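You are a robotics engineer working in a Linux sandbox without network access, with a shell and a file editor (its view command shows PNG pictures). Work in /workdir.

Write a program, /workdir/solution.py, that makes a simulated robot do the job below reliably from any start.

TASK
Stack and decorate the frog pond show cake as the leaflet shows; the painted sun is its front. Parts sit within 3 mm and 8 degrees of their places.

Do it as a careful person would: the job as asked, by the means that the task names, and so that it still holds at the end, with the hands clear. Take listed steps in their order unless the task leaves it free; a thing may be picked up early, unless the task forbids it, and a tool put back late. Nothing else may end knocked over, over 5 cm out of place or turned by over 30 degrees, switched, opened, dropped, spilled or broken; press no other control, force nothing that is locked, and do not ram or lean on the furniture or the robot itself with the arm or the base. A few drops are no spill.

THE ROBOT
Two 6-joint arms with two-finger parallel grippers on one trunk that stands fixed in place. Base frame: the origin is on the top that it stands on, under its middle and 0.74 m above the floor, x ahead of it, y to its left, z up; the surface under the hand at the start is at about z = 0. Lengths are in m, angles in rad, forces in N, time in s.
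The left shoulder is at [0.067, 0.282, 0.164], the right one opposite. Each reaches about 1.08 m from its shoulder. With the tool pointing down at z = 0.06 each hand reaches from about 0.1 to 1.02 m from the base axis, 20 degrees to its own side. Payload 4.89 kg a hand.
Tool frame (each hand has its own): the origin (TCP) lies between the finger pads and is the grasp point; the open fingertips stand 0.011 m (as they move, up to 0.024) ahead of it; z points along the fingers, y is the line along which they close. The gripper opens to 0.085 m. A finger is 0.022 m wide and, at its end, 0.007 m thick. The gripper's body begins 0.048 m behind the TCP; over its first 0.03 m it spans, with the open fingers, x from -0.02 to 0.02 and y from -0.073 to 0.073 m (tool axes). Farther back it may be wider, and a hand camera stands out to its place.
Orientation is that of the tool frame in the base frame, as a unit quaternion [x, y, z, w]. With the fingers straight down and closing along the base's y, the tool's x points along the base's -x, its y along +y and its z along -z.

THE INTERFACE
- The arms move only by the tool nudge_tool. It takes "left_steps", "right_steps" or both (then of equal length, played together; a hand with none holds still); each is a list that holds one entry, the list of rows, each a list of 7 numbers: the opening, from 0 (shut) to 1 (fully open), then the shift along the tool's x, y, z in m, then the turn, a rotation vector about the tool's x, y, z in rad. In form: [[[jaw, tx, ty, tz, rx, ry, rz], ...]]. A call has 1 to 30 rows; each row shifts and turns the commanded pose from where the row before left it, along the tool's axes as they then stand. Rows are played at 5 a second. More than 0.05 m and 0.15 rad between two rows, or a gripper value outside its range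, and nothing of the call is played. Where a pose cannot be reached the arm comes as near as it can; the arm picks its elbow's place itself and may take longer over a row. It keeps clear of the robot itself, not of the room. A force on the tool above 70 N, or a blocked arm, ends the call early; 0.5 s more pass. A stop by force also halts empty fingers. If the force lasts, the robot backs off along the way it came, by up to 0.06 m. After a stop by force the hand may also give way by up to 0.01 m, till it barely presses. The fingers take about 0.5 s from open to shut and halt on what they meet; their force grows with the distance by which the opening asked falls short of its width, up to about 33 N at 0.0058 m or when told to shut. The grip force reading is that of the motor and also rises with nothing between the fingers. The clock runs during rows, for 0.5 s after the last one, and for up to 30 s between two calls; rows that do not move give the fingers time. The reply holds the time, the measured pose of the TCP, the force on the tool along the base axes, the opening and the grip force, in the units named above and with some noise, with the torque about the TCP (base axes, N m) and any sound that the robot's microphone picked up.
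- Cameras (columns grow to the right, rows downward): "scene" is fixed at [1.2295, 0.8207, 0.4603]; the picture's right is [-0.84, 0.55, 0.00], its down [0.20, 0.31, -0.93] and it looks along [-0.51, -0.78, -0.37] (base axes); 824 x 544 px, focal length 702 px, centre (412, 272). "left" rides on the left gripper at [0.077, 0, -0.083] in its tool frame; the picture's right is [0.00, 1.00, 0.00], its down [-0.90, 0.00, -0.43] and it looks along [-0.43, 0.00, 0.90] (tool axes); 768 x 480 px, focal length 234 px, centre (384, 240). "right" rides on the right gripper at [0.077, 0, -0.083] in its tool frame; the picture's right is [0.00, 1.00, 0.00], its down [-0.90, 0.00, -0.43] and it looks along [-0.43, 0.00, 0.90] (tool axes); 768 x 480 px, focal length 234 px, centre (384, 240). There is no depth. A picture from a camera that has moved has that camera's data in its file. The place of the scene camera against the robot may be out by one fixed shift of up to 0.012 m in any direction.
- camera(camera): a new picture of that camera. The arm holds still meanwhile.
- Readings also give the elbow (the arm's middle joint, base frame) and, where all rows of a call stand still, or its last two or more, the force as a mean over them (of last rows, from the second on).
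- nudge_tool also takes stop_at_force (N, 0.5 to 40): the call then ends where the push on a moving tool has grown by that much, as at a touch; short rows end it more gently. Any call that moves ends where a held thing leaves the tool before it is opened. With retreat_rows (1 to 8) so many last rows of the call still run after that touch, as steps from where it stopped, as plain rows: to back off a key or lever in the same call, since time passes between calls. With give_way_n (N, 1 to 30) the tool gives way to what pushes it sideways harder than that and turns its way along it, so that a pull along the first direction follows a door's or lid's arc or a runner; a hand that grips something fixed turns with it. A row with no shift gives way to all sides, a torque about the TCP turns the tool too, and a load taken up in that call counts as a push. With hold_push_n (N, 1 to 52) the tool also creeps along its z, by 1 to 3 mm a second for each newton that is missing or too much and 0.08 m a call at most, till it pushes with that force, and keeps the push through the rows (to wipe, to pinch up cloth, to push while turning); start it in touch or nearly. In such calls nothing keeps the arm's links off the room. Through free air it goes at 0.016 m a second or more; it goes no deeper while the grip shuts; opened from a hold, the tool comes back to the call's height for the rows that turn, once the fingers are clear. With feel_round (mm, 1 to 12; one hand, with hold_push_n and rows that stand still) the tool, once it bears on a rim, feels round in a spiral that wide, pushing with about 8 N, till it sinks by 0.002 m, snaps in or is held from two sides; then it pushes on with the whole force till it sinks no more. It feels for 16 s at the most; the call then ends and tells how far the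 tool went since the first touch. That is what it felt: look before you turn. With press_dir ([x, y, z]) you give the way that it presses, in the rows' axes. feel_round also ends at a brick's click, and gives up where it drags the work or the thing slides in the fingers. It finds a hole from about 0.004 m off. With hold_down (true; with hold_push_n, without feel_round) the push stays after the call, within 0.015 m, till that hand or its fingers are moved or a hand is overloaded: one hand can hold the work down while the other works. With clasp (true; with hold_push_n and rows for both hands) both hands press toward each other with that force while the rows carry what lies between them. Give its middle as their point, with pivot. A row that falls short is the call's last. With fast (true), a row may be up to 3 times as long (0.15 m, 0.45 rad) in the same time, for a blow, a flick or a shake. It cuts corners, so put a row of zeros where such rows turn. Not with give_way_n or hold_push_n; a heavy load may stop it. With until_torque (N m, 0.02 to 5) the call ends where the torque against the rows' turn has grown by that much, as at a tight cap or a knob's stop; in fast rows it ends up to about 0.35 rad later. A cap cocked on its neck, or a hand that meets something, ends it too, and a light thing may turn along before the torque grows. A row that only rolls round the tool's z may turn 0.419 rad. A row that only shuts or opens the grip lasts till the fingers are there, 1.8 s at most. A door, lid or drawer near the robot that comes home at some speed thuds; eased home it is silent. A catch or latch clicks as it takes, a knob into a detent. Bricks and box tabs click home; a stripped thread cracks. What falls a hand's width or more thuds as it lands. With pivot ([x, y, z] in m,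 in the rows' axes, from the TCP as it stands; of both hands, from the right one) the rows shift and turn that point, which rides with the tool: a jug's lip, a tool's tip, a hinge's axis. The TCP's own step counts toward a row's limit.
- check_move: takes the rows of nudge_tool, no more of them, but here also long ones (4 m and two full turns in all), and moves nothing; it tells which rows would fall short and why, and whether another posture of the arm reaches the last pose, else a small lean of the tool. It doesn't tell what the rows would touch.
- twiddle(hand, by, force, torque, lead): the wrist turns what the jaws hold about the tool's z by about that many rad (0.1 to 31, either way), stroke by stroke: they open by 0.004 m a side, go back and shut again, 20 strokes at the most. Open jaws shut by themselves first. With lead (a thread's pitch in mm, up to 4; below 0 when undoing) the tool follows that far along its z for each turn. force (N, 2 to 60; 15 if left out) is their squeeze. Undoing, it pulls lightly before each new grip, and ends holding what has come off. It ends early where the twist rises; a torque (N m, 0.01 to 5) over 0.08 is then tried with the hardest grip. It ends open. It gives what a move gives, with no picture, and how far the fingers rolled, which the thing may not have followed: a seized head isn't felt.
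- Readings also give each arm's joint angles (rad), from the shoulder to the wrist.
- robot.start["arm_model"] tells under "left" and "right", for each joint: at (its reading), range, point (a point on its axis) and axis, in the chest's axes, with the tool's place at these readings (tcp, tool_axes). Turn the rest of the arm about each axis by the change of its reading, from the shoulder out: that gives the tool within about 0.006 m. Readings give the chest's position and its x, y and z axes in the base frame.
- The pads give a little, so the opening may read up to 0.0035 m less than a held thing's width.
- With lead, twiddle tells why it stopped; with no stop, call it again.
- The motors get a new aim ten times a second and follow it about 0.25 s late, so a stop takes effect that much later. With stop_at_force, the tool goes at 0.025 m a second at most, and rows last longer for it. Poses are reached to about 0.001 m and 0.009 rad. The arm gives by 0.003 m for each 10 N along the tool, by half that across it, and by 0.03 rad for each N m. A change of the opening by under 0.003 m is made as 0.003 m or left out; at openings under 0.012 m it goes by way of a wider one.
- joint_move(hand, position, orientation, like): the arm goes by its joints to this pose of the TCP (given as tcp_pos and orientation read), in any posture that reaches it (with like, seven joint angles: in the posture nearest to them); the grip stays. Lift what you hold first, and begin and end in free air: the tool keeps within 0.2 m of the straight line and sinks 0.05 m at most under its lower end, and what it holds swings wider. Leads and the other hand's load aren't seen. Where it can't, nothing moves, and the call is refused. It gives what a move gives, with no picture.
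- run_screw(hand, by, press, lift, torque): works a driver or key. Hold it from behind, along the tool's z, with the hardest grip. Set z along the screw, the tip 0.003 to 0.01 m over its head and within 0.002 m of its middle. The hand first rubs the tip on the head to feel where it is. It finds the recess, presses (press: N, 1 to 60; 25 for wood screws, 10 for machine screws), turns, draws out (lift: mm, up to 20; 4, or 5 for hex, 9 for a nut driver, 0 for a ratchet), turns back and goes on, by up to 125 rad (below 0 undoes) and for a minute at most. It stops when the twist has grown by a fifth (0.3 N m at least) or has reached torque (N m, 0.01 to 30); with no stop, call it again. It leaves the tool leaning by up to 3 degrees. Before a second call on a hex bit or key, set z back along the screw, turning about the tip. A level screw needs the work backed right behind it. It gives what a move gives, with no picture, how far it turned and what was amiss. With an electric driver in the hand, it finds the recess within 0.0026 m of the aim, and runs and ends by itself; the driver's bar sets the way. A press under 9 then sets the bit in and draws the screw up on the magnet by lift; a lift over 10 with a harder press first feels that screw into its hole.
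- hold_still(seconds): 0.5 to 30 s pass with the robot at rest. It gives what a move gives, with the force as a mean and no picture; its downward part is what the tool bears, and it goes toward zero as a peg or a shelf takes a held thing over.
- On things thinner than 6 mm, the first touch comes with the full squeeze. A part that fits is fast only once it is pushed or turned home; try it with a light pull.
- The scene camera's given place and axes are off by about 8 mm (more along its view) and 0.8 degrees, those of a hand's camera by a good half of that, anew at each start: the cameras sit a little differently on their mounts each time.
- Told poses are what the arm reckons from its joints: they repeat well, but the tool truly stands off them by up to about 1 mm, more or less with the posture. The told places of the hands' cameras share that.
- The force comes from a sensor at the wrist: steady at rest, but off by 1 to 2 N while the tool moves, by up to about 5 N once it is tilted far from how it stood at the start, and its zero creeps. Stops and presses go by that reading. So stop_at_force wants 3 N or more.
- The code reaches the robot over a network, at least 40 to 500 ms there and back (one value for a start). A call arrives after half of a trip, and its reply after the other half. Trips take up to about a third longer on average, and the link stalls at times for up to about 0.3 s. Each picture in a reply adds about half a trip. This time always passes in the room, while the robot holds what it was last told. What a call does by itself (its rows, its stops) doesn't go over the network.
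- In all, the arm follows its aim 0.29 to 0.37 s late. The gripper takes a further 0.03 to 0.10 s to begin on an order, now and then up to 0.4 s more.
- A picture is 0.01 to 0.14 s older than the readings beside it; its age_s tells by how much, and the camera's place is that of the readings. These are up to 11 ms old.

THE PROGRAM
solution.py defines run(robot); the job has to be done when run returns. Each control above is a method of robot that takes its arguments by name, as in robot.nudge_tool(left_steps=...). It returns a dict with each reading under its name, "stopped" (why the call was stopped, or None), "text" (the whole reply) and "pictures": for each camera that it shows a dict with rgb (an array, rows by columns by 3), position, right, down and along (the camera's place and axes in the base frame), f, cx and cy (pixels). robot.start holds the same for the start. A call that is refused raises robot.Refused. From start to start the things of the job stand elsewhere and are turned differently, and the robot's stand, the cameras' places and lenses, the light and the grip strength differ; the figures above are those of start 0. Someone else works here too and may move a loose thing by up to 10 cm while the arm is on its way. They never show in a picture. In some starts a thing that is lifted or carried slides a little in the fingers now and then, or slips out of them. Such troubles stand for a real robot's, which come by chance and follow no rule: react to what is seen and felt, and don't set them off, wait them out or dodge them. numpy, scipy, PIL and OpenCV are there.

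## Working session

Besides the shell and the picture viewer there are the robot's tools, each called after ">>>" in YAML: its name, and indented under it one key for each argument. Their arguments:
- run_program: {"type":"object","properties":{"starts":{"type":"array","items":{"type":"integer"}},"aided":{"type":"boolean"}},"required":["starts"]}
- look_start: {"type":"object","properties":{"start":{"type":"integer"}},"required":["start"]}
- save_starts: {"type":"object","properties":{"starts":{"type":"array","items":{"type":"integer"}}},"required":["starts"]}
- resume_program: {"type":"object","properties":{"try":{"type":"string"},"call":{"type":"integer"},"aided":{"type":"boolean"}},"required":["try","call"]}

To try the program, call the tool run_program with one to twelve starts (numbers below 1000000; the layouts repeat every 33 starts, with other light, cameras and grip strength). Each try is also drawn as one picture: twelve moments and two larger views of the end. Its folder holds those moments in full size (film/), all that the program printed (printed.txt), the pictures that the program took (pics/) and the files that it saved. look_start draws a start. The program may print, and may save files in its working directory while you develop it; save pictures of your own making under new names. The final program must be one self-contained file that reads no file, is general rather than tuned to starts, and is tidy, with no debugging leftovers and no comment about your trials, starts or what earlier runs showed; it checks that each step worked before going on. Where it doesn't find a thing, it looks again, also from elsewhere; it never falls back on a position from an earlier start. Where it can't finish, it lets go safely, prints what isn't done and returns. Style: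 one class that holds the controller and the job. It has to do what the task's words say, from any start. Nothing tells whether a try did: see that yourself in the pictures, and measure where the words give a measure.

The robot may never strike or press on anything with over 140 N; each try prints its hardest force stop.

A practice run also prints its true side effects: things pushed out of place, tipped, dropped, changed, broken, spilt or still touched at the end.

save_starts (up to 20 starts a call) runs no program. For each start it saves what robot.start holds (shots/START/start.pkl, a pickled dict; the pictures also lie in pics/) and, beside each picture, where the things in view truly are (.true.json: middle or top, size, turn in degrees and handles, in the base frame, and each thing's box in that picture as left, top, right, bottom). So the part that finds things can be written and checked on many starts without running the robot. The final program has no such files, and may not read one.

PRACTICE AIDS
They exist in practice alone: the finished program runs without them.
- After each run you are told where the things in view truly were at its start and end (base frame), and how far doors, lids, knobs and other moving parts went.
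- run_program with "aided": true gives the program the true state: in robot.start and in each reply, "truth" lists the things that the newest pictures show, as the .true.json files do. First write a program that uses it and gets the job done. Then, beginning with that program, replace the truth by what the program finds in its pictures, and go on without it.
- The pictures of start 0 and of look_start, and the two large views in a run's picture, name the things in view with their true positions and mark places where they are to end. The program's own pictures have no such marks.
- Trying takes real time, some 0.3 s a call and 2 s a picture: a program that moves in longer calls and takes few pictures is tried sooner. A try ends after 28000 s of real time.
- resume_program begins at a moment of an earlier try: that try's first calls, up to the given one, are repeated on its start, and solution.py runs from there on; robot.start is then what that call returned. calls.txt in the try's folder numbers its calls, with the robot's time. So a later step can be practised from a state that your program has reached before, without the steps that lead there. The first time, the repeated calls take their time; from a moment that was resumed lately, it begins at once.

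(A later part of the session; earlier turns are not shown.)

View /workdir/v/m0.png

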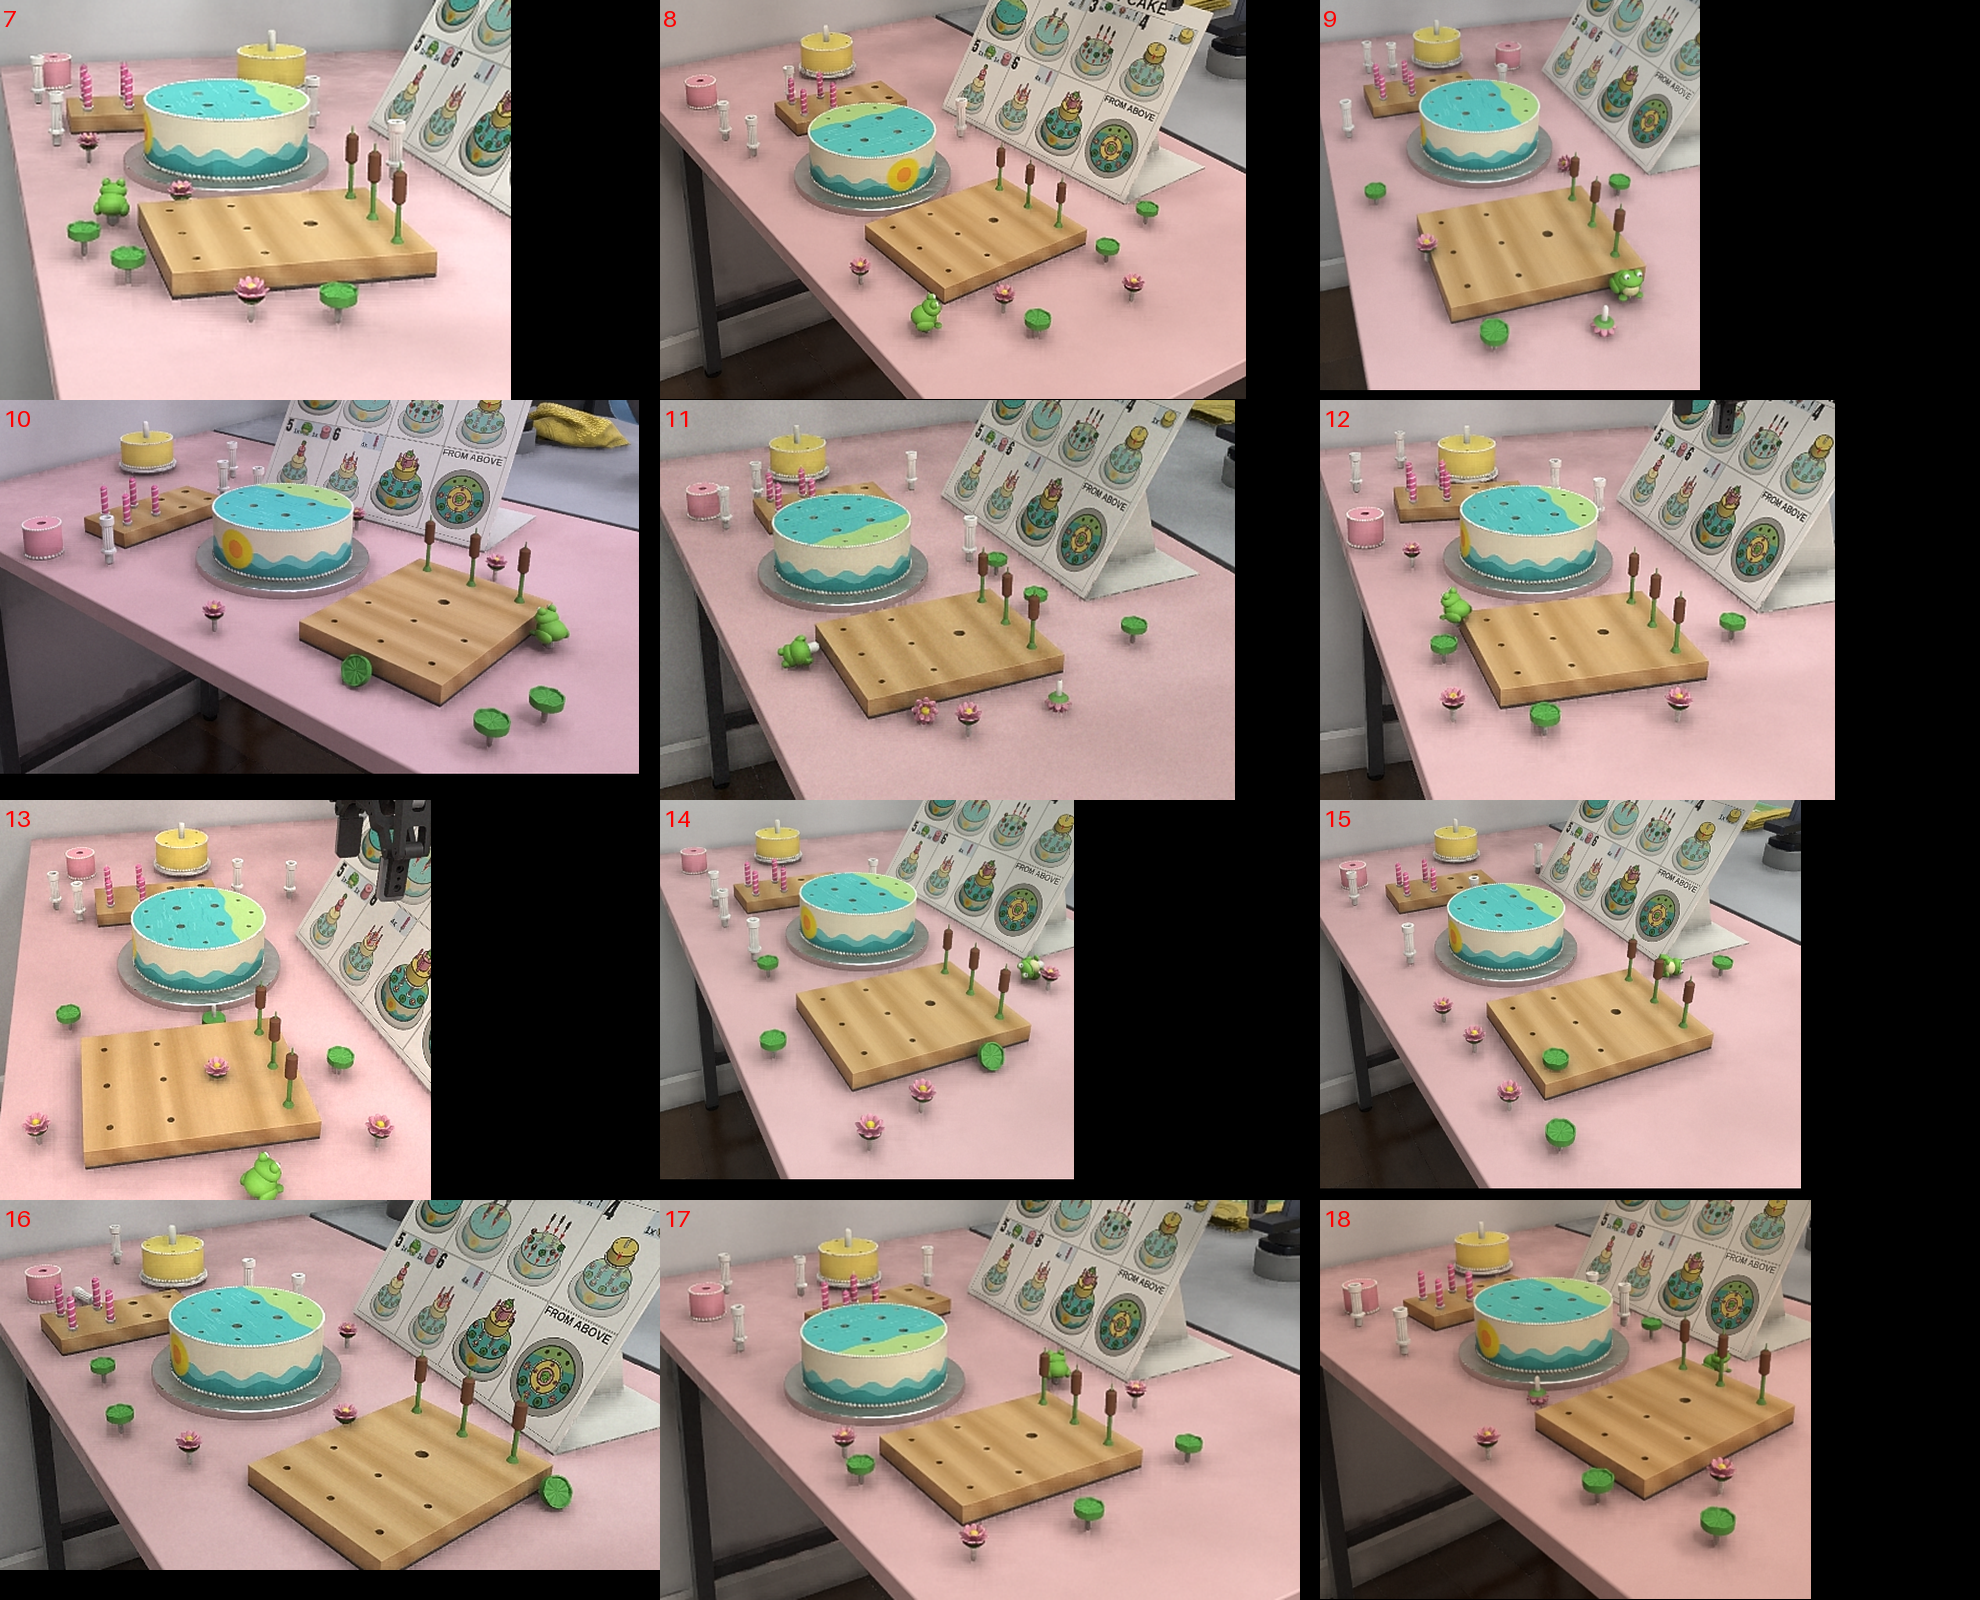

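View /workdir/v/m1.png

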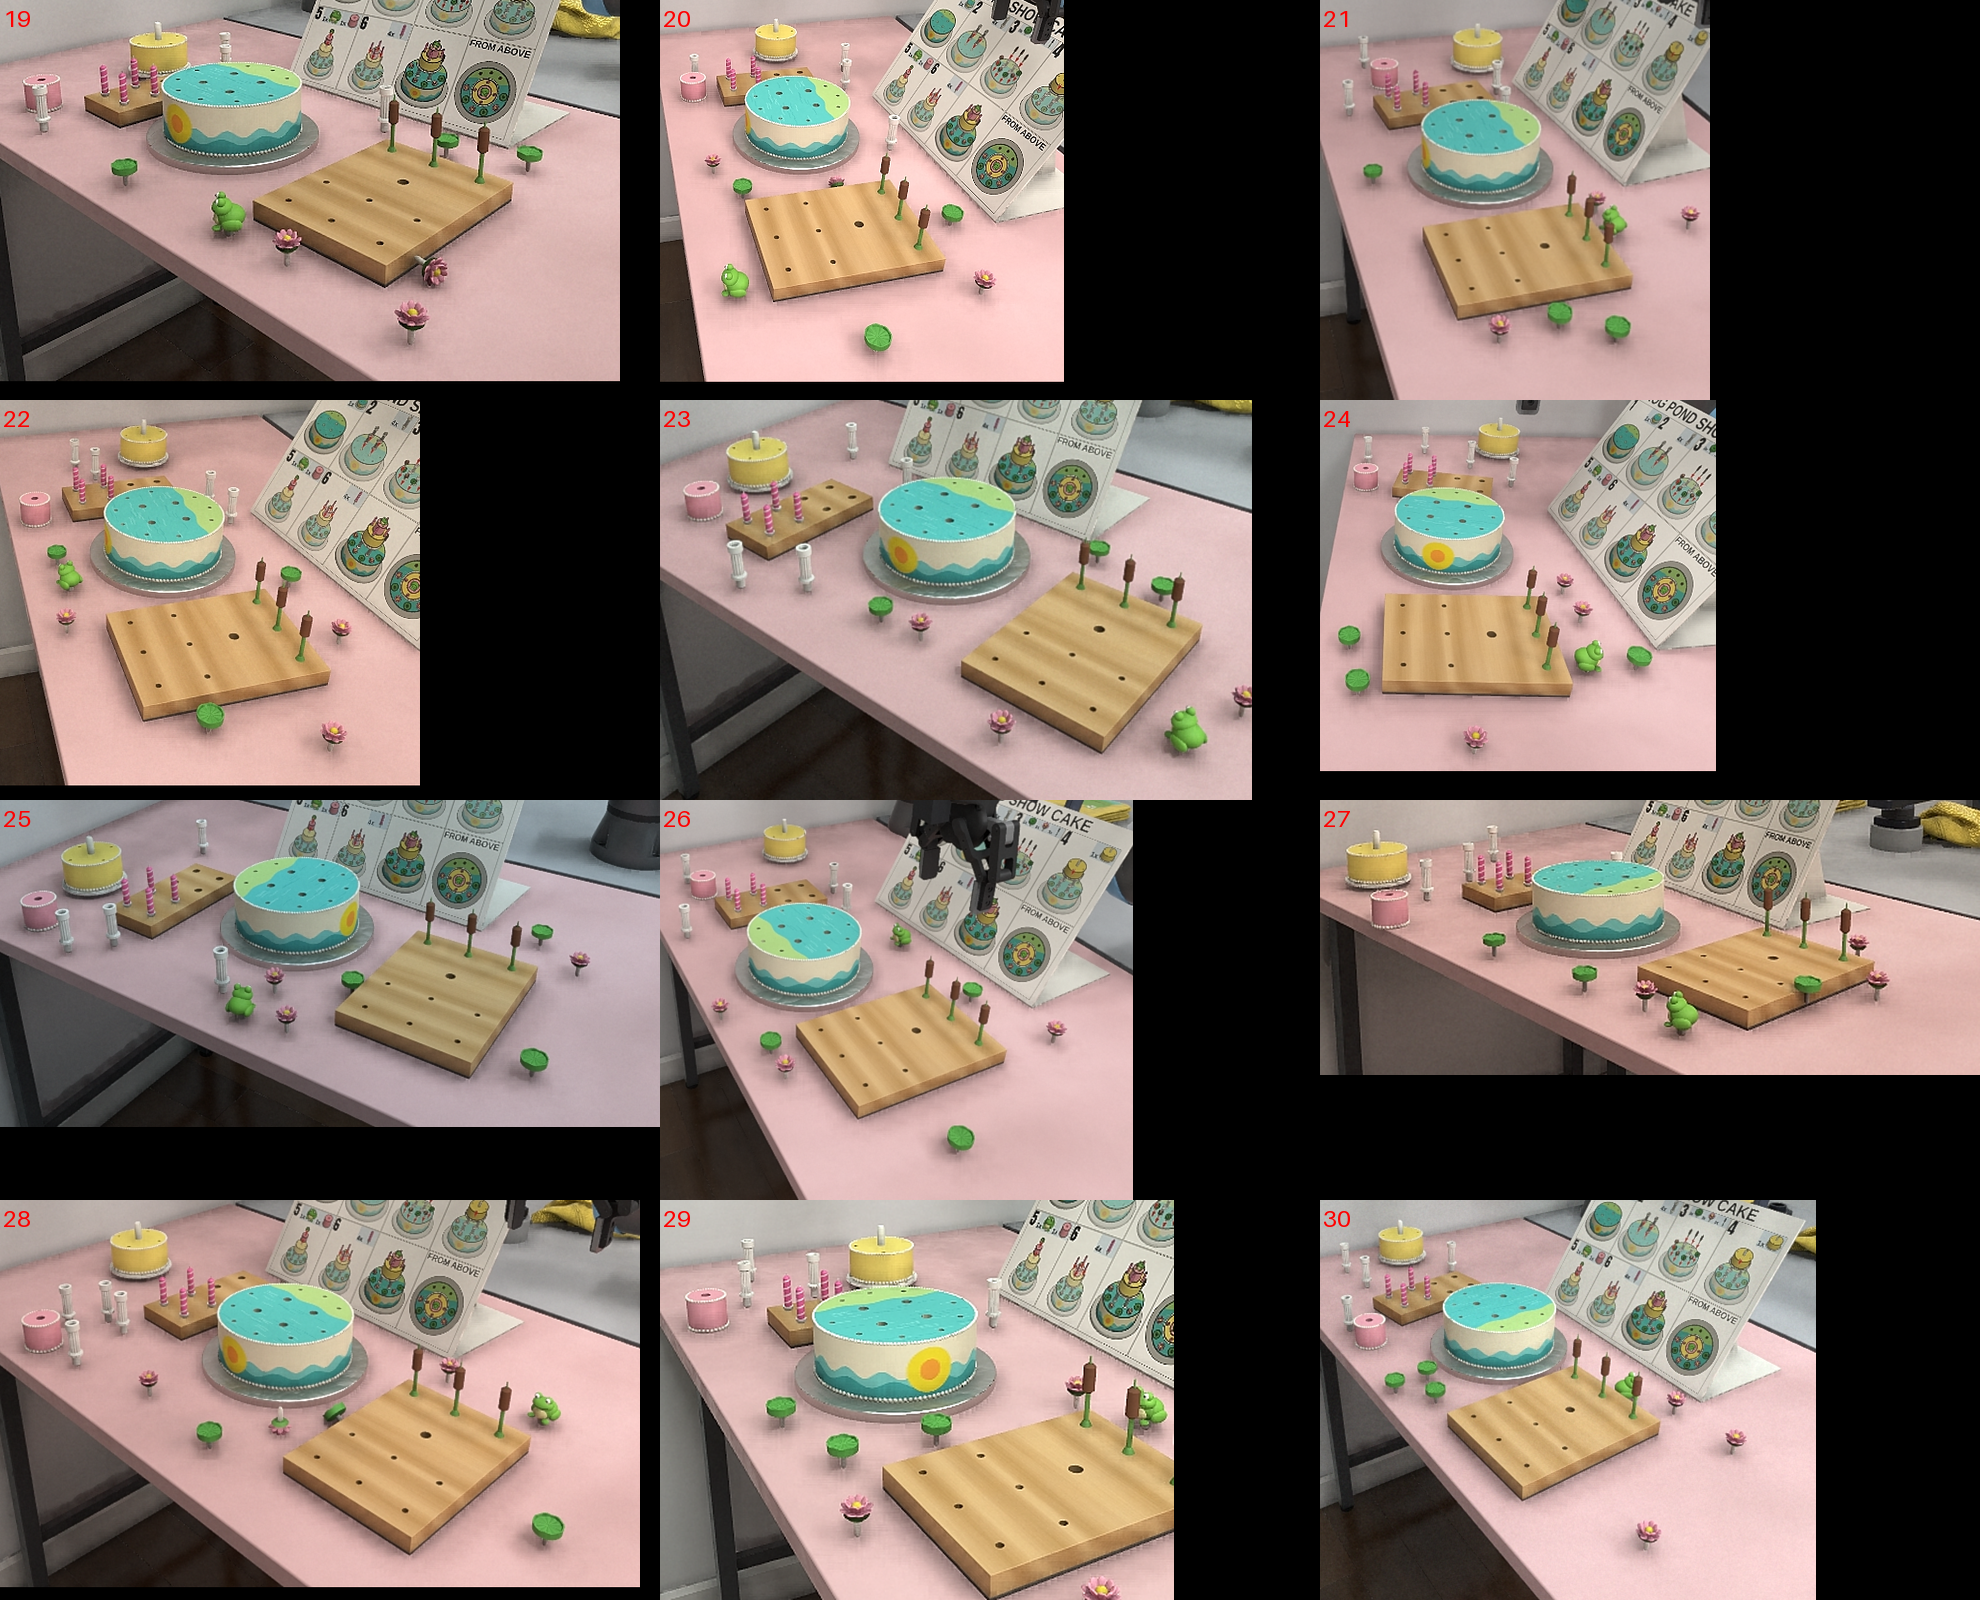

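```bash
cd /workdir; cat > solution.py <<'E'
import numpy as np, pickle
from scipy.spatial.transform import Rotation as Rot
def rot(yaw=0,pitch=0):
    R0=np.diag([-1.,1,-1])
    return Rot.from_euler('z',yaw,degrees=True).as_matrix()@Rot.from_euler('y',pitch,degrees=True).as_matrix()@R0
class C:
    def __init__(s,robot):
        s.r=robot; s.st=robot.start
        s.cmd={h:(np.array(s.st[h+'_tcp_pos']),Rot.from_quat(s.st[h+'_orientation']).as_matrix()) for h in('left','right')}
        s.jaw={'left':1.,'right':1.}
    def go(s,h,p,R,**kw):
        p0,R0=s.cmd[h]; p=np.array(p,float)
        rv=Rot.from_matrix(R0.T@R).as_rotvec()
        n=int(max(np.linalg.norm(p-p0)/0.045,np.linalg.norm(rv)/0.14))+1
        rows=[];Rc=R0
        for i in range(n):
            rows.append([s.jaw[h],*(Rc.T@(p-p0)/n),*(rv/n)]); Rc=Rc@Rot.from_rotvec(rv/n).as_matrix()
        for i in range(0,n,30):
            o=s.r.nudge_tool(**{h+'_steps':[[list(map(float,r)) for r in rows[i:i+30]]]},**kw)
        s.cmd[h]=(p,R); s.st=o
        print(h,p,o[h+'_tcp_pos'],o[h+'_orientation'],o['stopped'],o['time'],list(o.get('pictures',{})))
        return o
def run(robot):
    c=C(robot)
    print([a for a in dir(robot) if not a.startswith('_')])
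    print(robot.start.get('truth'))
    o=c.go('left',[0.6,0.3,0.35],rot())
    print(o['text']); print(list(o))
    o=robot.camera(camera='left'); print(o['text']); print(list(o)); print(o.get('truth'))
    c.go('right',[0.45,-0.3,0.35],rot())
    o=c.go('left',[0.72,0.06,0.35],rot())
    o=c.go('left',[0.75,0.06,0.16],rot())
    robot.camera(camera='left')
    o=c.go('left',[0.72,0.06,0.25],rot())
    o=c.go('left',[0.66,0.06,0.25],rot(0,35))
    robot.camera(camera='left')
    o=c.go('left',[0.62,0.06,0.25],rot(0,60))
    robot.camera(camera='left')
    o=robot.camera(camera='scene'); print(o.get('truth'))
E
```

```text
(no output)
```

>>> run_program:
  starts: [0]
  aided: true

```text
start 0: the program ran to its end; ended at 16 s after 12 calls; force stops 0; side effects: show cake leaflet is still touched; picture: runs/003_start0/film.png
truly, at the start (base frame, m): show cake base middle [0.717, 0.062, 0.041], turned -105.0 degrees; middle cake tier middle [0.647, -0.322, 0.047], turned 6.0 degrees; small cake tier middle [0.834, -0.338, 0.023], turned -179.0 degrees; cake candle middle [0.845, -0.21, 0.043], turned 85.0 degrees; cake candle middle [0.85, -0.157, 0.043], turned 85.0 degrees; cake candle middle [0.791, -0.206, 0.043], turned 85.0 degrees; cake candle middle [0.796, -0.152, 0.043], turned 85.0 degrees; cake pillar middle [0.814, -0.272, 0.034], turned -75.0 degrees; cake pillar middle [0.602, -0.121, 0.034], turned 117.0 degrees; cake pillar middle [0.906, -0.189, 0.034], turned -131.0 degrees; cake pillar middle [0.923, -0.112, 0.034], turned 109.0 degrees; sugar lily pad middle [0.928, 0.272, 0.014], turned -171.0 degrees; sugar lily pad middle [0.645, 0.477, 0.014], turned 46.0 degrees; sugar lily pad middle [0.935, 0.181, 0.014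], turned 83.0 degrees; sugar water lily middle [0.925, -0.051, 0.018], turned -105.0 degrees; sugar water lily middle [0.55, 0.349, 0.018], turned -58.0 degrees
truly, at the end (base frame, m): show cake base middle [0.717, 0.062, 0.041], turned -105.0 degrees; middle cake tier middle [0.647, -0.322, 0.047], turned 6.0 degrees; small cake tier middle [0.834, -0.338, 0.023], turned -179.0 degrees; cake candle middle [0.845, -0.21, 0.043], turned 85.0 degrees; cake candle middle [0.85, -0.157, 0.043], turned 85.0 degrees; cake candle middle [0.791, -0.206, 0.043], turned 85.0 degrees; cake candle middle [0.796, -0.152, 0.043], turned 85.0 degrees; cake pillar middle [0.814, -0.272, 0.034], turned -75.0 degrees; cake pillar middle [0.602, -0.121, 0.034], turned 117.0 degrees; cake pillar middle [0.906, -0.189, 0.034], turned -131.0 degrees; cake pillar middle [0.923, -0.112, 0.034], turned 109.0 degrees; sugar lily pad middle [0.928, 0.272, 0.014], turned -171.0 degrees; sugar lily pad middle [0.645, 0.477, 0.014], turned 46.0 degrees; sugar lily pad middle [0.935, 0.181, 0.014], turned 83.0 degrees; sugar water lily middle [0.925, -0.051, 0.018], turned -105.0 degrees; sugar water lily middle [0.55, 0.349, 0.018], turned -58.0 degrees
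6, 0.0598, 0.2683] [0.001, 0.935, -0.004, -0.355] stopped in row 3 (left hand): the arm was blocked (upper arm on something outside); the commanded pose is now the measured one 14.7 []
[{'name': 'show cake base', 'centre': [0.717, 0.062, 0.041], 'size': [0.24, 0.24, 0.082], 'yaw': -105.0, 'tilt': 0, 'foot_top_z': [0.0, 0.082]}, {'name': 'middle cake tier', 'centre': [0.647, -0.322, 0.047], 'size': [0.112, 0.112, 0.093], 'yaw': 6.0, 'tilt': 0, 'foot_top_z': [0.0, 0.093]}, {'name': 'small cake tier', 'centre': [0.834, -0.338, 0.023], 'size': [0.053, 0.053, 0.046], 'yaw': -179.0, 'tilt': 0, 'foot_top_z': [0.0, 0.046]}, {'name': 'cake candle', 'centre': [0.845, -0.21, 0.043], 'size': [0.014, 0.014, 0.062], 'yaw': 85.0, 'tilt': 0, 'foot_top_z': [0.012, 0.074]}, {'name': 'cake candle', 'centre': [0.85, -0.157, 0.043], 'size': [0.014, 0.014, 0.062], 'yaw': 85.0, 'tilt': 0, 'foot_top_z': [0.012, 0.074]}, {'name': 'cake candle', 'centre': [0.791, -0.206, 0.043], 'size': [0.014, 0.014, 0.062], 'yaw': 85.0, 'tilt': 0, 'foot_top_z': [0.012, 0.074]}, {'name': 'cake candle', 'centre': [0.796, -0.152, 0.043], 'size': [0.014, 0.014, 0.062], 'yaw': 85.0, 'tilt': 0, 'foot_top_z': [0.012, 0.074]}, {'name': 'cake pillar', 'centre': [0.814, -0.272, 0.034], 'size': [0.021, 0.021, 0.068], 'yaw': -75.0, 'tilt': 0, 'foot_top_z': [0.0, 0.068]}, {'name': 'cake pillar', 'centre': [0.602, -0.121, 0.034], 'size': [0.021, 0.021, 0.068], 'yaw': 117.0, 'tilt': 0, 'foot_top_z': [0.0, 0.068]}, {'name': 'cake pillar', 'centre': [0.906, -0.189, 0.034], 'size': [0.021, 0.021, 0.068], 'yaw': -131.0, 'tilt': 0, 'foot_top_z': [0.0, 0.068]}, {'name': 'cake pillar', 'centre': [0.923, -0.112, 0.034], 'size': [0.021, 0.021, 0.068], 'yaw': 109.0, 'tilt': 0, 'foot_top_z': [0.0, 0.068]}, {'name': 'sugar lily pad', 'centre':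 [0.928, 0.272, 0.014], 'size': [0.031, 0.031, 0.028], 'yaw': -171.0, 'tilt': 0, 'foot_top_z': [0.0, 0.028]}, {'name': 'sugar lily pad', 'centre': [0.645, 0.477, 0.014], 'size': [0.031, 0.031, 0.028], 'yaw': 46.0, 'tilt': 0, 'foot_top_z': [0.0, 0.028]}, {'name': 'sugar lily pad', 'centre': [0.935, 0.181, 0.014], 'size': [0.031, 0.031, 0.028], 'yaw': 83.0, 'tilt': 0, 'foot_top_z': [0.0, 0.028]}, {'name': 'sugar water lily', 'centre': [0.925, -0.051, 0.018], 'size': [0.028, 0.028, 0.035], 'yaw': -105.0, 'tilt': 0, 'foot_top_z': [0.0, 0.035]}, {'name': 'sugar water lily', 'centre': [0.55, 0.349, 0.018], 'size': [0.028, 0.028, 0.035], 'yaw': -58.0, 'tilt': 0, 'foot_top_z': [0.0, 0.035]}]
```

```bash
cd /workdir; ls -R runs/003_start0; cut -c1-400 runs/003_start0/printed.txt; cat runs/003_start0/calls.txt | cut -c1-200
```

```text
runs/003_start0:
calls.txt
film
film.png
pics
printed.txt
solution.py

runs/003_start0/film:
00_0s.png
01_0s.png
02_6s.png
03_6s.png
04_6s.png
05_12s.png
06_12s.png
07_15s.png
08_15s.png
09_15s.png
10_16s.png
11_16s.png

runs/003_start0/pics:
000_left.json
000_left.png
000_right.json
000_right.png
000_scene.json
000_scene.png
002_left.json
002_left.png
007_left.json
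007_left.png
011_left.json
011_left.png
013_left.json
013_left.png
014_scene.json
014_scene.png
['Refused', 'start']
[{'name': 'show cake base', 'centre': [0.717, 0.062, 0.041], 'size': [0.24, 0.24, 0.082], 'yaw': -105.0, 'tilt': 0, 'foot_top_z': [0.0, 0.082]}, {'name': 'middle cake tier', 'centre': [0.647, -0.322, 0.047], 'size': [0.112, 0.112, 0.093], 'yaw': 6.0, 'tilt': 0, 'foot_top_z': [0.0, 0.093]}, {'name': 'small cake tier', 'centre': [0.834, -0.338, 0.023], 'size': [0.053, 0.053, 0.046], 'yaw': -179.0, '
left [0.6  0.3  0.35] [0.6, 0.3, 0.35] [0.0, 1.0, 0.0, -0.001] None 1.3 []
time: 1.3
left_tcp_pos: [0.6, 0.3, 0.35]
left_orientation: [0.0, 1.0, 0.0, -0.001]
left_force: [-0.4, 0.6, 0.2]
left_moment: [-0.1, -0.08, 0.0]
left_finger_gap: 0.0852
left_gripper_force: 0.1
left_joint angles: [-0.026, 0.106, 0.0, 1.449, 1.555, 1.571, -0.026]
left_elbow: [0.106, 0.414, 0.587]
right_tcp_pos: [0.3815, -0.0776, 0.2814]
right_orientation: [0.001, 1.0, 0.001, 0.001]
right_force: [0.0, 0.0, -0.2]
right_moment: [-0.01, 0.01, 0.0]
right_finger_gap: 0.0852
right_gripper_force: 0.0
right_joint angles: [0.527, -0.087, 0.0, 1.822, 1.738, 1.571, 0.529]
right_elbow: [0.0241, -0.4329, 0.587]
left joints allow a turn about the tool's z of: [2.967, -2.967]
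chest position: [-0.0001, -0.0002, 0.1641]
chest axes: [[1.0, -0.0001, 0.0], [0.0001, 1.0, 0.0], [0.0, 0.0, 1.0]]
['stopped', 'text', 'time', 'left_tcp_pos', 'left_orientation', 'left_force', 'left_moment', 'left_finger_gap', 'left_gripper_force', 'left_joint angles', 'left_elbow', 'right_tcp_pos', 'right_orientation', 'right_force', 'right_moment', 'right_finger_gap', 'right_gripper_force', 'right_joint angles', 'right_elbow', "left joints allow a turn about the tool's z of", 'chest position', 'chest axes', 
taken
['stopped', 'text', 'taken', 'truth', 'pictures']
[{'name': 'show cake base', 'centre': [0.717, 0.062, 0.041], 'size': [0.24, 0.24, 0.082], 'yaw': -105.0, 'tilt': 0, 'foot_top_z': [0.0, 0.082]}, {'name': 'middle cake tier', 'centre': [0.647, -0.322, 0.047], 'size': [0.112, 0.112, 0.093], 'yaw': 6.0, 'tilt': 0, 'foot_top_z': [0.0, 0.093]}, {'name': 'small cake tier', 'centre': [0.834, -0.338, 0.023], 'size': [0.053, 0.053, 0.046], 'yaw': -179.0, '
right [ 0.45 -0.3   0.35] [0.4496, -0.2993, 0.3502] [0.001, 1.0, 0.002, 0.001] None 3.9 []
left [0.72 0.06 0.35] [0.7197, 0.0598, 0.3497] [0.0, 1.0, 0.001, 0.0] None 6.2 []
left [0.75 0.06 0.16] [0.7504, 0.0604, 0.1602] [0.0, 1.0, 0.0, 0.0] None 8.3 []
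left [0.72 0.06 0.25] [0.72, 0.0598, 0.25] [0.0, 1.0, 0.0, 0.001] None 10.3 []
left [0.66 0.06 0.25] [0.6607, 0.0601, 0.2503] [0.001, 0.955, 0.0, -0.298] None 12.3 []
left [0.62 0.06 0.25] [0.6426, 0.0598, 0.2683] [0.001, 0.935, -0.004, -0.355] stopped in row 3 (left hand): the arm was blocked (upper arm on something outside); the commanded pose is now the measured one 14.7 []
[{'name': 'show cake base', 'centre': [0.717, 0.062, 0.041], 'size': [0.24, 0.24, 0.082], 'yaw': -105.0, 'tilt': 0, 'foot_top_z': [0.0, 0.082]}, {'name': 'middle cake tier', 'centre': [0.647, -0.322, 0.047], 'size': [0.112, 0.112, 0.093], 'yaw': 6.0, 'tilt': 0, 'foot_top_z': [0.0, 0.093]}, {'name': 'small cake tier', 'centre': [0.834, -0.338, 0.023], 'size': [0.053, 0.053, 0.046], 'yaw': -179.0, '
1 1.3 s nudge_tool
2 1.6 s camera
3 3.9 s nudge_tool
4 6.2 s nudge_tool
5 8.3 s nudge_tool
6 8.6 s camera
7 10.3 s nudge_tool
8 12.3 s nudge_tool
9 12.6 s camera
10 14.7 s nudge_tool
11 15.0 s camera
12 15.5 s camera
```

View /workdir/runs/003_start0/film.png

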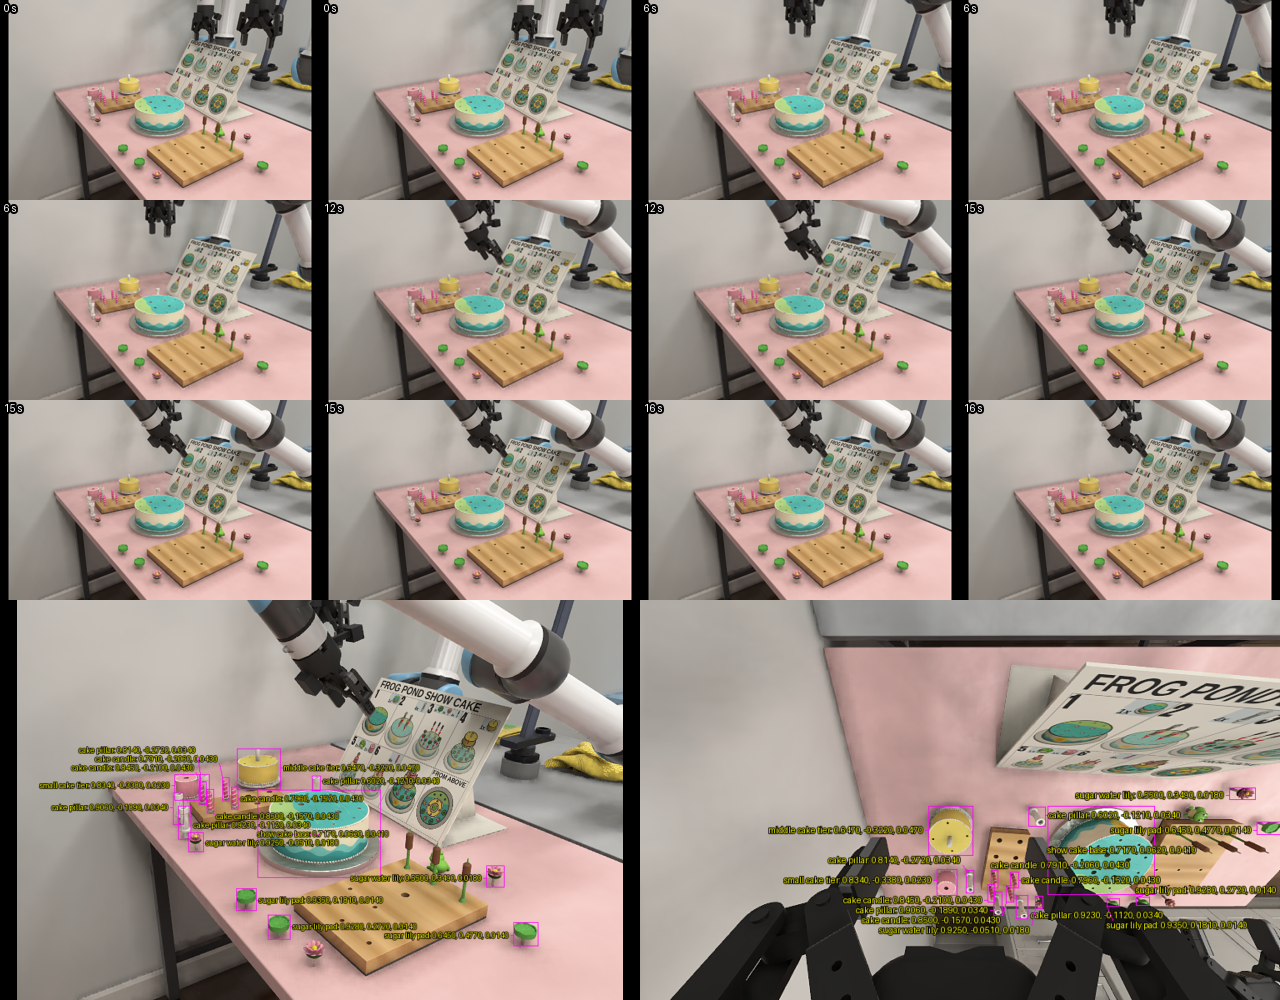

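View /workdir/runs/003_start0/pics/007_left.png

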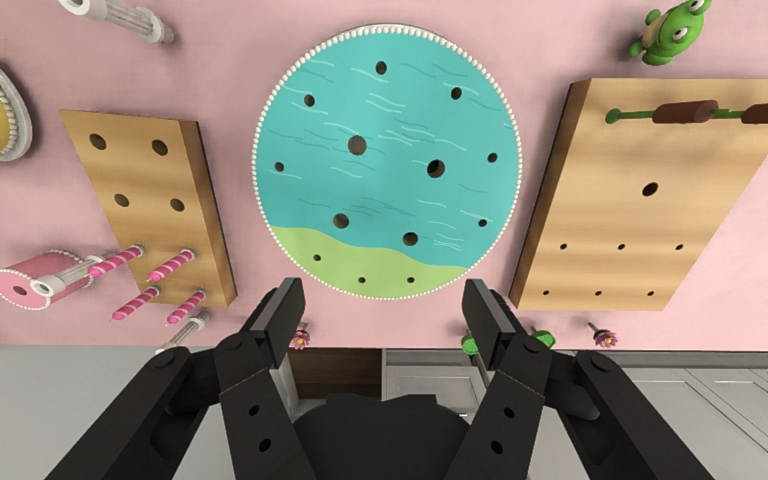

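View /workdir/runs/003_start0/pics/013_left.png

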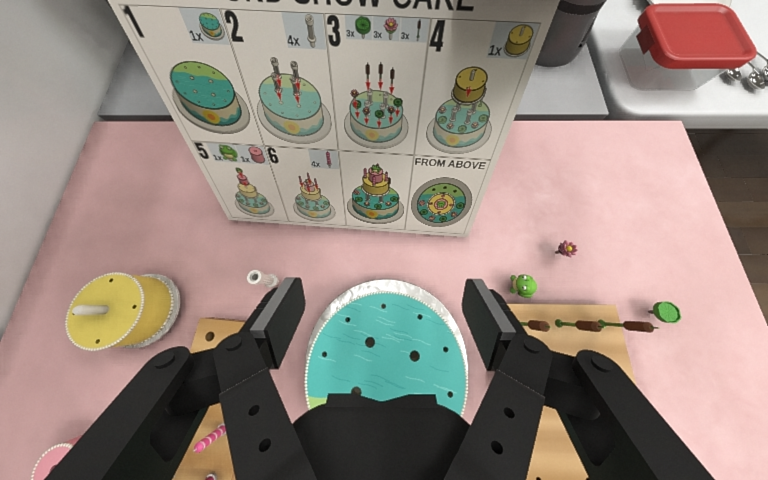

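```bash
cd /workdir; mkdir -p dev; cat > dev/xlib.py <<'E'
import numpy as np, pickle, json
from scipy.spatial.transform import Rotation as Rot
def rot(yaw=0,pitch=0,roll=0):
    R0=np.diag([-1.,1,-1])
    return Rot.from_euler('ZYX',[yaw,pitch,roll],degrees=True).as_matrix()@R0
CAM=np.array([0.077,0,-0.083])
class C:
    def __init__(s,robot):
        s.r=robot; s.st=robot.start; s.log=[]
        s.cmd={h:(np.array(s.st[h+'_tcp_pos']),Rot.from_quat(s.st[h+'_orientation']).as_matrix()) for h in('left','right')}
        s.jaw={h:min(1.,s.st[h+'_finger_gap']/0.085) for h in('left','right')}
    def go(s,h,p,R=None,step=0.045,hold=0,quiet=False,**kw):
        p0,R0=s.cmd[h]; p=np.array(p,float)
        if R is None: R=R0
        rv=Rot.from_matrix(R0.T@R).as_rotvec()
        n=int(max(np.linalg.norm(p-p0)/step,np.linalg.norm(rv)/0.14))+1
        rows=[];Rc=R0
        for i in range(n):
            rows.append([s.jaw[h],*(Rc.T@(p-p0)/n),*(rv/n)]); Rc=Rc@Rot.from_rotvec(rv/n).as_matrix()
        rows+=[[s.jaw[h],0,0,0,0,0,0]]*hold
        for i in range(0,len(rows),30):
            o=s.r.nudge_tool(**{h+'_steps':[[list(map(float,r)) for r in rows[i:i+30]]]},**kw)
            if o['stopped']: break
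        s.cmd[h]=(p,R); s.st=o
        if o['stopped']: s.cmd[h]=(np.array(o[h+'_tcp_pos']),Rot.from_quat(o[h+'_orientation']).as_matrix())
        if not quiet or o['stopped']: print(h,np.round(p,4),o[h+'_tcp_pos'],o[h+'_orientation'],'F',o[h+'_force'],'gap',o[h+'_finger_gap'],o[h+'_gripper_force'],o['stopped'],o['time'])
        return o
    def grip(s,h,gap,n=4):
        s.jaw[h]=gap/0.085
        return s.go(h,*s.cmd[h],hold=n)
    def pic(s,h,tag=''):
        o=s.r.camera(camera=h); P=dict(o['pictures'][h]); P['tag']=tag; P['hand']=h
        P['state']={k:v for k,v in s.st.items() if k not in('pictures','text')}; P['cmd']=dict(s.cmd); P['truth']=o.get('truth')
        s.log.append(P); return P
    def cam_at(s,h,c,R,tag=''):
        s.go(h,np.array(c)-R@CAM,R,hold=2); return s.pic(h,tag)
    def save(s):
        pickle.dump(s.log,open('log.pkl','wb'))
E
cat > dev/e1.py <<'E'
def run(robot):
    c=C(robot)
    try:
        c.go('right',[0.45,-0.4,0.35],rot())
        c.go('left',[0.72,0.06,0.3],rot())
        K=np.array([0.717,0.062,0])
        for yaw,d,z in [(0,0,0.2),(0,0.04,0.14),(60,0.04,0.15),(120,0.0,0.15),(160,0.03,0.2),(60,-0.03,0.25),(0,-0.03,0.15),(-60,0.04,0.15),(-120,0.04,0.18),(-60,0.08,0.25)]:
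            R=rot(yaw)
            c.go('left',K+[0,0,z]-d*R[:,0],R,hold=2); c.pic('left','cake')
        for R in [rot(0,-25),rot(0,20),rot(0,0,25),rot(0,0,-25)]:
            c.go('left',K+[0,0,.16]-0.03*R[:,0],R,hold=2); c.pic('left','cake')
        # leaflet
        c.go('left',[0.62,0.16,0.22],rot(0,20))
        c.cam_at('left',[0.575,0.16,0.2],rot(0,25),'leaf')
        c.cam_at('left',[0.555,0.17,0.17],rot(0,25),'leaf')
        c.cam_at('left',[0.555,0.08,0.17],rot(0,25),'leaf')
        c.cam_at('left',[0.555,0.08,0.25],rot(0,25),'leaf')
        c.go('left',[0.66,0.3,0.25],rot(0,0))
        # side views
        c.cam_at('left',[0.645,0.56,0.07],rot(-90,-40),'pad')
        c.cam_at('left',[0.645,0.54,0.05],rot(-90,-55),'pad')
        c.go('left',[0.6,0.45,0.2],rot(-90,-40))
        c.cam_at('left',[0.55,0.42,0.06],rot(-90,-55),'lily')
        c.go('left',[0.6,0.45,0.25],rot(-90,-40))
        c.cam_at('left',[0.72,0.38,0.1],rot(-150,-50),'rush')
        c.go('left',[0.7,0.35,0.3],rot(-90,0))
        c.go('left',[0.65,0.25,0.14],rot(0,0),hold=2); c.pic('left','frog')
        c.go('left',[0.7,0.35,0.3],rot(0,0))
        # right
        c.go('right',[0.68,-0.32,0.15],rot(0),hold=2); c.pic('right','mid')
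        c.go('right',[0.86,-0.3,0.12],rot(0),hold=2); c.pic('right','small')
        c.go('right',[0.6,-0.3,0.2],rot(0,-20))
        c.cam_at('right',[0.52,-0.32,0.06],rot(0,-55),'mid') if False else None
        c.go('right',[0.65,-0.35,0.2],rot(90,-40))
        c.cam_at('right',[0.65,-0.47,0.08],rot(90,-58),'mid')
        c.go('right',[0.8,-0.35,0.2],rot(90,-40))
        c.cam_at('right',[0.8,-0.42,0.065],rot(90,-58),'small')
        c.go('right',[0.7,-0.3,0.3],rot(90,-40))
        # grippers
        c.go('left',[0.62,0.05,0.33],rot(0,0))
        c.cam_at('right',[0.62,-0.2,0.38],rot(90,-65),'grip')
        c.go('left',[0.62,0.05,0.33],rot(-90,0),hold=2); c.pic('right','grip')
        c.grip('left',0.035); c.pic('right','grip'); c.pic('left','own')
        c.grip('left',0.0); c.pic('right','grip'); c.pic('left','own')
        c.pic('scene')
    finally:
        c.save()
E
cat dev/xlib.py dev/e1.py > solution.py
```

```text
(no output)
```

>>> run_program:
  starts: [0]

```text
start 0: the program ran to its end; ended at 127 s after 78 calls; force stops 0; side effects: none; picture: runs/004_start0/film.png
truly, at the start (base frame, m): show cake base middle [0.717, 0.062, 0.041], turned -105.0 degrees; middle cake tier middle [0.647, -0.322, 0.047], turned 6.0 degrees; small cake tier middle [0.834, -0.338, 0.023], turned -179.0 degrees; cake candle middle [0.845, -0.21, 0.043], turned 85.0 degrees; cake candle middle [0.85, -0.157, 0.043], turned 85.0 degrees; cake candle middle [0.791, -0.206, 0.043], turned 85.0 degrees; cake candle middle [0.796, -0.152, 0.043], turned 85.0 degrees; cake pillar middle [0.814, -0.272, 0.034], turned -75.0 degrees; cake pillar middle [0.602, -0.121, 0.034], turned 117.0 degrees; cake pillar middle [0.906, -0.189, 0.034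], turned -131.0 degrees; cake pillar middle [0.923, -0.112, 0.034], turned 109.0 degrees; sugar lily pad middle [0.928, 0.272, 0.014], turned -171.0 degrees; sugar lily pad middle [0.645, 0.477, 0.014], turned 46.0 degrees; sugar lily pad middle [0.935, 0.181, 0.014], turned 83.0 degrees; sugar water lily middle [0.925, -0.051, 0.018], turned -105.0 degrees; sugar water lily middle [0.55, 0.349, 0.018], turned -58.0 degrees
truly, at the end (base frame, m): show cake base middle [0.717, 0.062, 0.041], turned -105.0 degrees; middle cake tier middle [0.647, -0.322, 0.047], turned 6.0 degrees; small cake tier middle [0.834, -0.338, 0.023], turned -179.0 degrees; cake candle middle [0.845, -0.21, 0.043], turned 85.0 degrees; cake candle middle [0.85, -0.157, 0.043], turned 85.0 degrees; cake candle middle [0.791, -0.206, 0.043], turned 85.0 degrees; cake candle middle [0.796, -0.152, 0.043], turned 85.0 degrees; cake pillar middle [0.814, -0.272, 0.034], turned -75.0 degrees; cake pillar middle [0.602, -0.121, 0.034], turned 117.0 degrees; cake pillar middle [0.906, -0.189, 0.034], turned -131.0 degrees; cake pillar middle [0.923, -0.112, 0.034], turned 109.0 degrees; sugar lily pad middle [0.928, 0.272, 0.014], turned -171.0 degrees; sugar lily pad middle [0.645, 0.477, 0.014], turned 46.0 degrees; sugar lily pad middle [0.935, 0.181, 0.014], turned 83.0 degrees; sugar water lily middle [0.925, -0.051, 0.018], turned -105.0 degrees; sugar water lily middle [0.55, 0.349, 0.018], turned -58.0 degrees
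0.7155, 0.3495, 0.2962] [0.723, 0.69, -0.002, 0.0] F [-0.3, 0.4, -0.8] gap 0.0852 0.1 None 85.7
left [0.65 0.25 0.14] [0.6605, 0.2516, 0.1364] [0.023, 1.0, -0.002, 0.0] F [0.3, 0.5, 0.7] gap 0.0852 0.1 None 89.6
left [0.7  0.35 0.3 ] [0.7148, 0.3496, 0.2957] [0.023, 1.0, -0.003, 0.0] F [0.1, 0.2, -0.3] gap 0.0852 0.2 None 92.1
right [ 0.68 -0.32  0.15] [0.6793, -0.3204, 0.1499] [-0.002, 1.0, -0.003, -0.001] F [0.0, 0.2, 0.0] gap 0.0852 0.0 None 94.9
right [ 0.86 -0.3   0.12] [0.8591, -0.3006, 0.1198] [-0.001, 1.0, -0.003, -0.001] F [-0.7, 0.0, -0.2] gap 0.0852 0.1 None 97.7
right [ 0.6 -0.3  0.2] [0.5997, -0.3006, 0.2003] [-0.001, 0.985, -0.001, 0.174] F [0.1, -0.5, 0.8] gap 0.0852 0.0 None 100.7
right [ 0.65 -0.35  0.2 ] [0.6159, -0.3042, 0.1991] [-0.271, 0.934, 0.095, 0.211] F [-0.2, -0.9, 2.1] gap 0.0852 0.1 stopped in row 7 (right hand): the arm was blocked (forearm on something outside); the commanded pose is now the measured one 103.5
right [ 0.65   -0.3588  0.1013] [0.6162, -0.2928, 0.1934] [-0.299, 0.921, 0.113, 0.221] F [-0.5, -0.7, 1.8] gap 0.0852 0.2 stopped in row 3 (right hand): the arm was blocked (forearm on something outside); the commanded pose is now the measured one 105.6
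right [ 0.8  -0.35  0.2 ] [0.6308, -0.2957, 0.1941] [-0.334, 0.908, 0.124, 0.222] F [-0.3, -0.8, 2.2] gap 0.0852 0.0 stopped in row 3 (right hand): the arm was blocked; the commanded pose is now the measured one 107.3
right [ 0.8    -0.3088  0.0863] [0.6327, -0.2933, 0.1928] [-0.344, 0.903, 0.126, 0.226] F [-0.3, -0.9, 2.1] gap 0.0852 0.1 stopped in row 2 (right hand): the arm was blocked (forearm on something outside); the commanded pose is now the measured one 108.5
right [ 0.7 -0.3  0.3] [0.6321, -0.2919, 0.1932] [-0.35, 0.9, 0.128, 0.226] F [0.1, -1.0, 1.8] gap 0.0852 0.1 stopped in row 2 (right hand): the arm was blocked; the commanded pose is now the measured one 110.1
left [0.62 0.05 0.33] [0.6217, 0.053, 0.3273] [0.023, 1.0, 0.0, 0.0] F [0.5, 0.6, -0.3] gap 0.0852 0.0 None 112.5
right [ 0.62   -0.0922  0.4147] [0.6204, -0.0923, 0.4144] [0.597, -0.597, -0.381, -0.377] F [1.0, -1.0, 5.0] gap 0.0852 0.1 None 115.5
left [0.62 0.05 0.33] [0.6221, 0.054, 0.3275] [0.724, 0.69, -0.002, 0.002] F [1.1, 0.4, 0.0] gap 0.0852 0.0 None 119.6
left [0.62 0.05 0.33] [0.6221, 0.054, 0.3274] [0.724, 0.69, -0.002, 0.002] F [1.0, 0.4, 0.0] gap 0.0353 0.0 None 122.2
left [0.62 0.05 0.33] [0.6221, 0.0539, 0.3274] [0.724, 0.69, -0.002, 0.002] F [1.0, 0.5, -0.1] gap 0.0 23.9 None 125.5
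```

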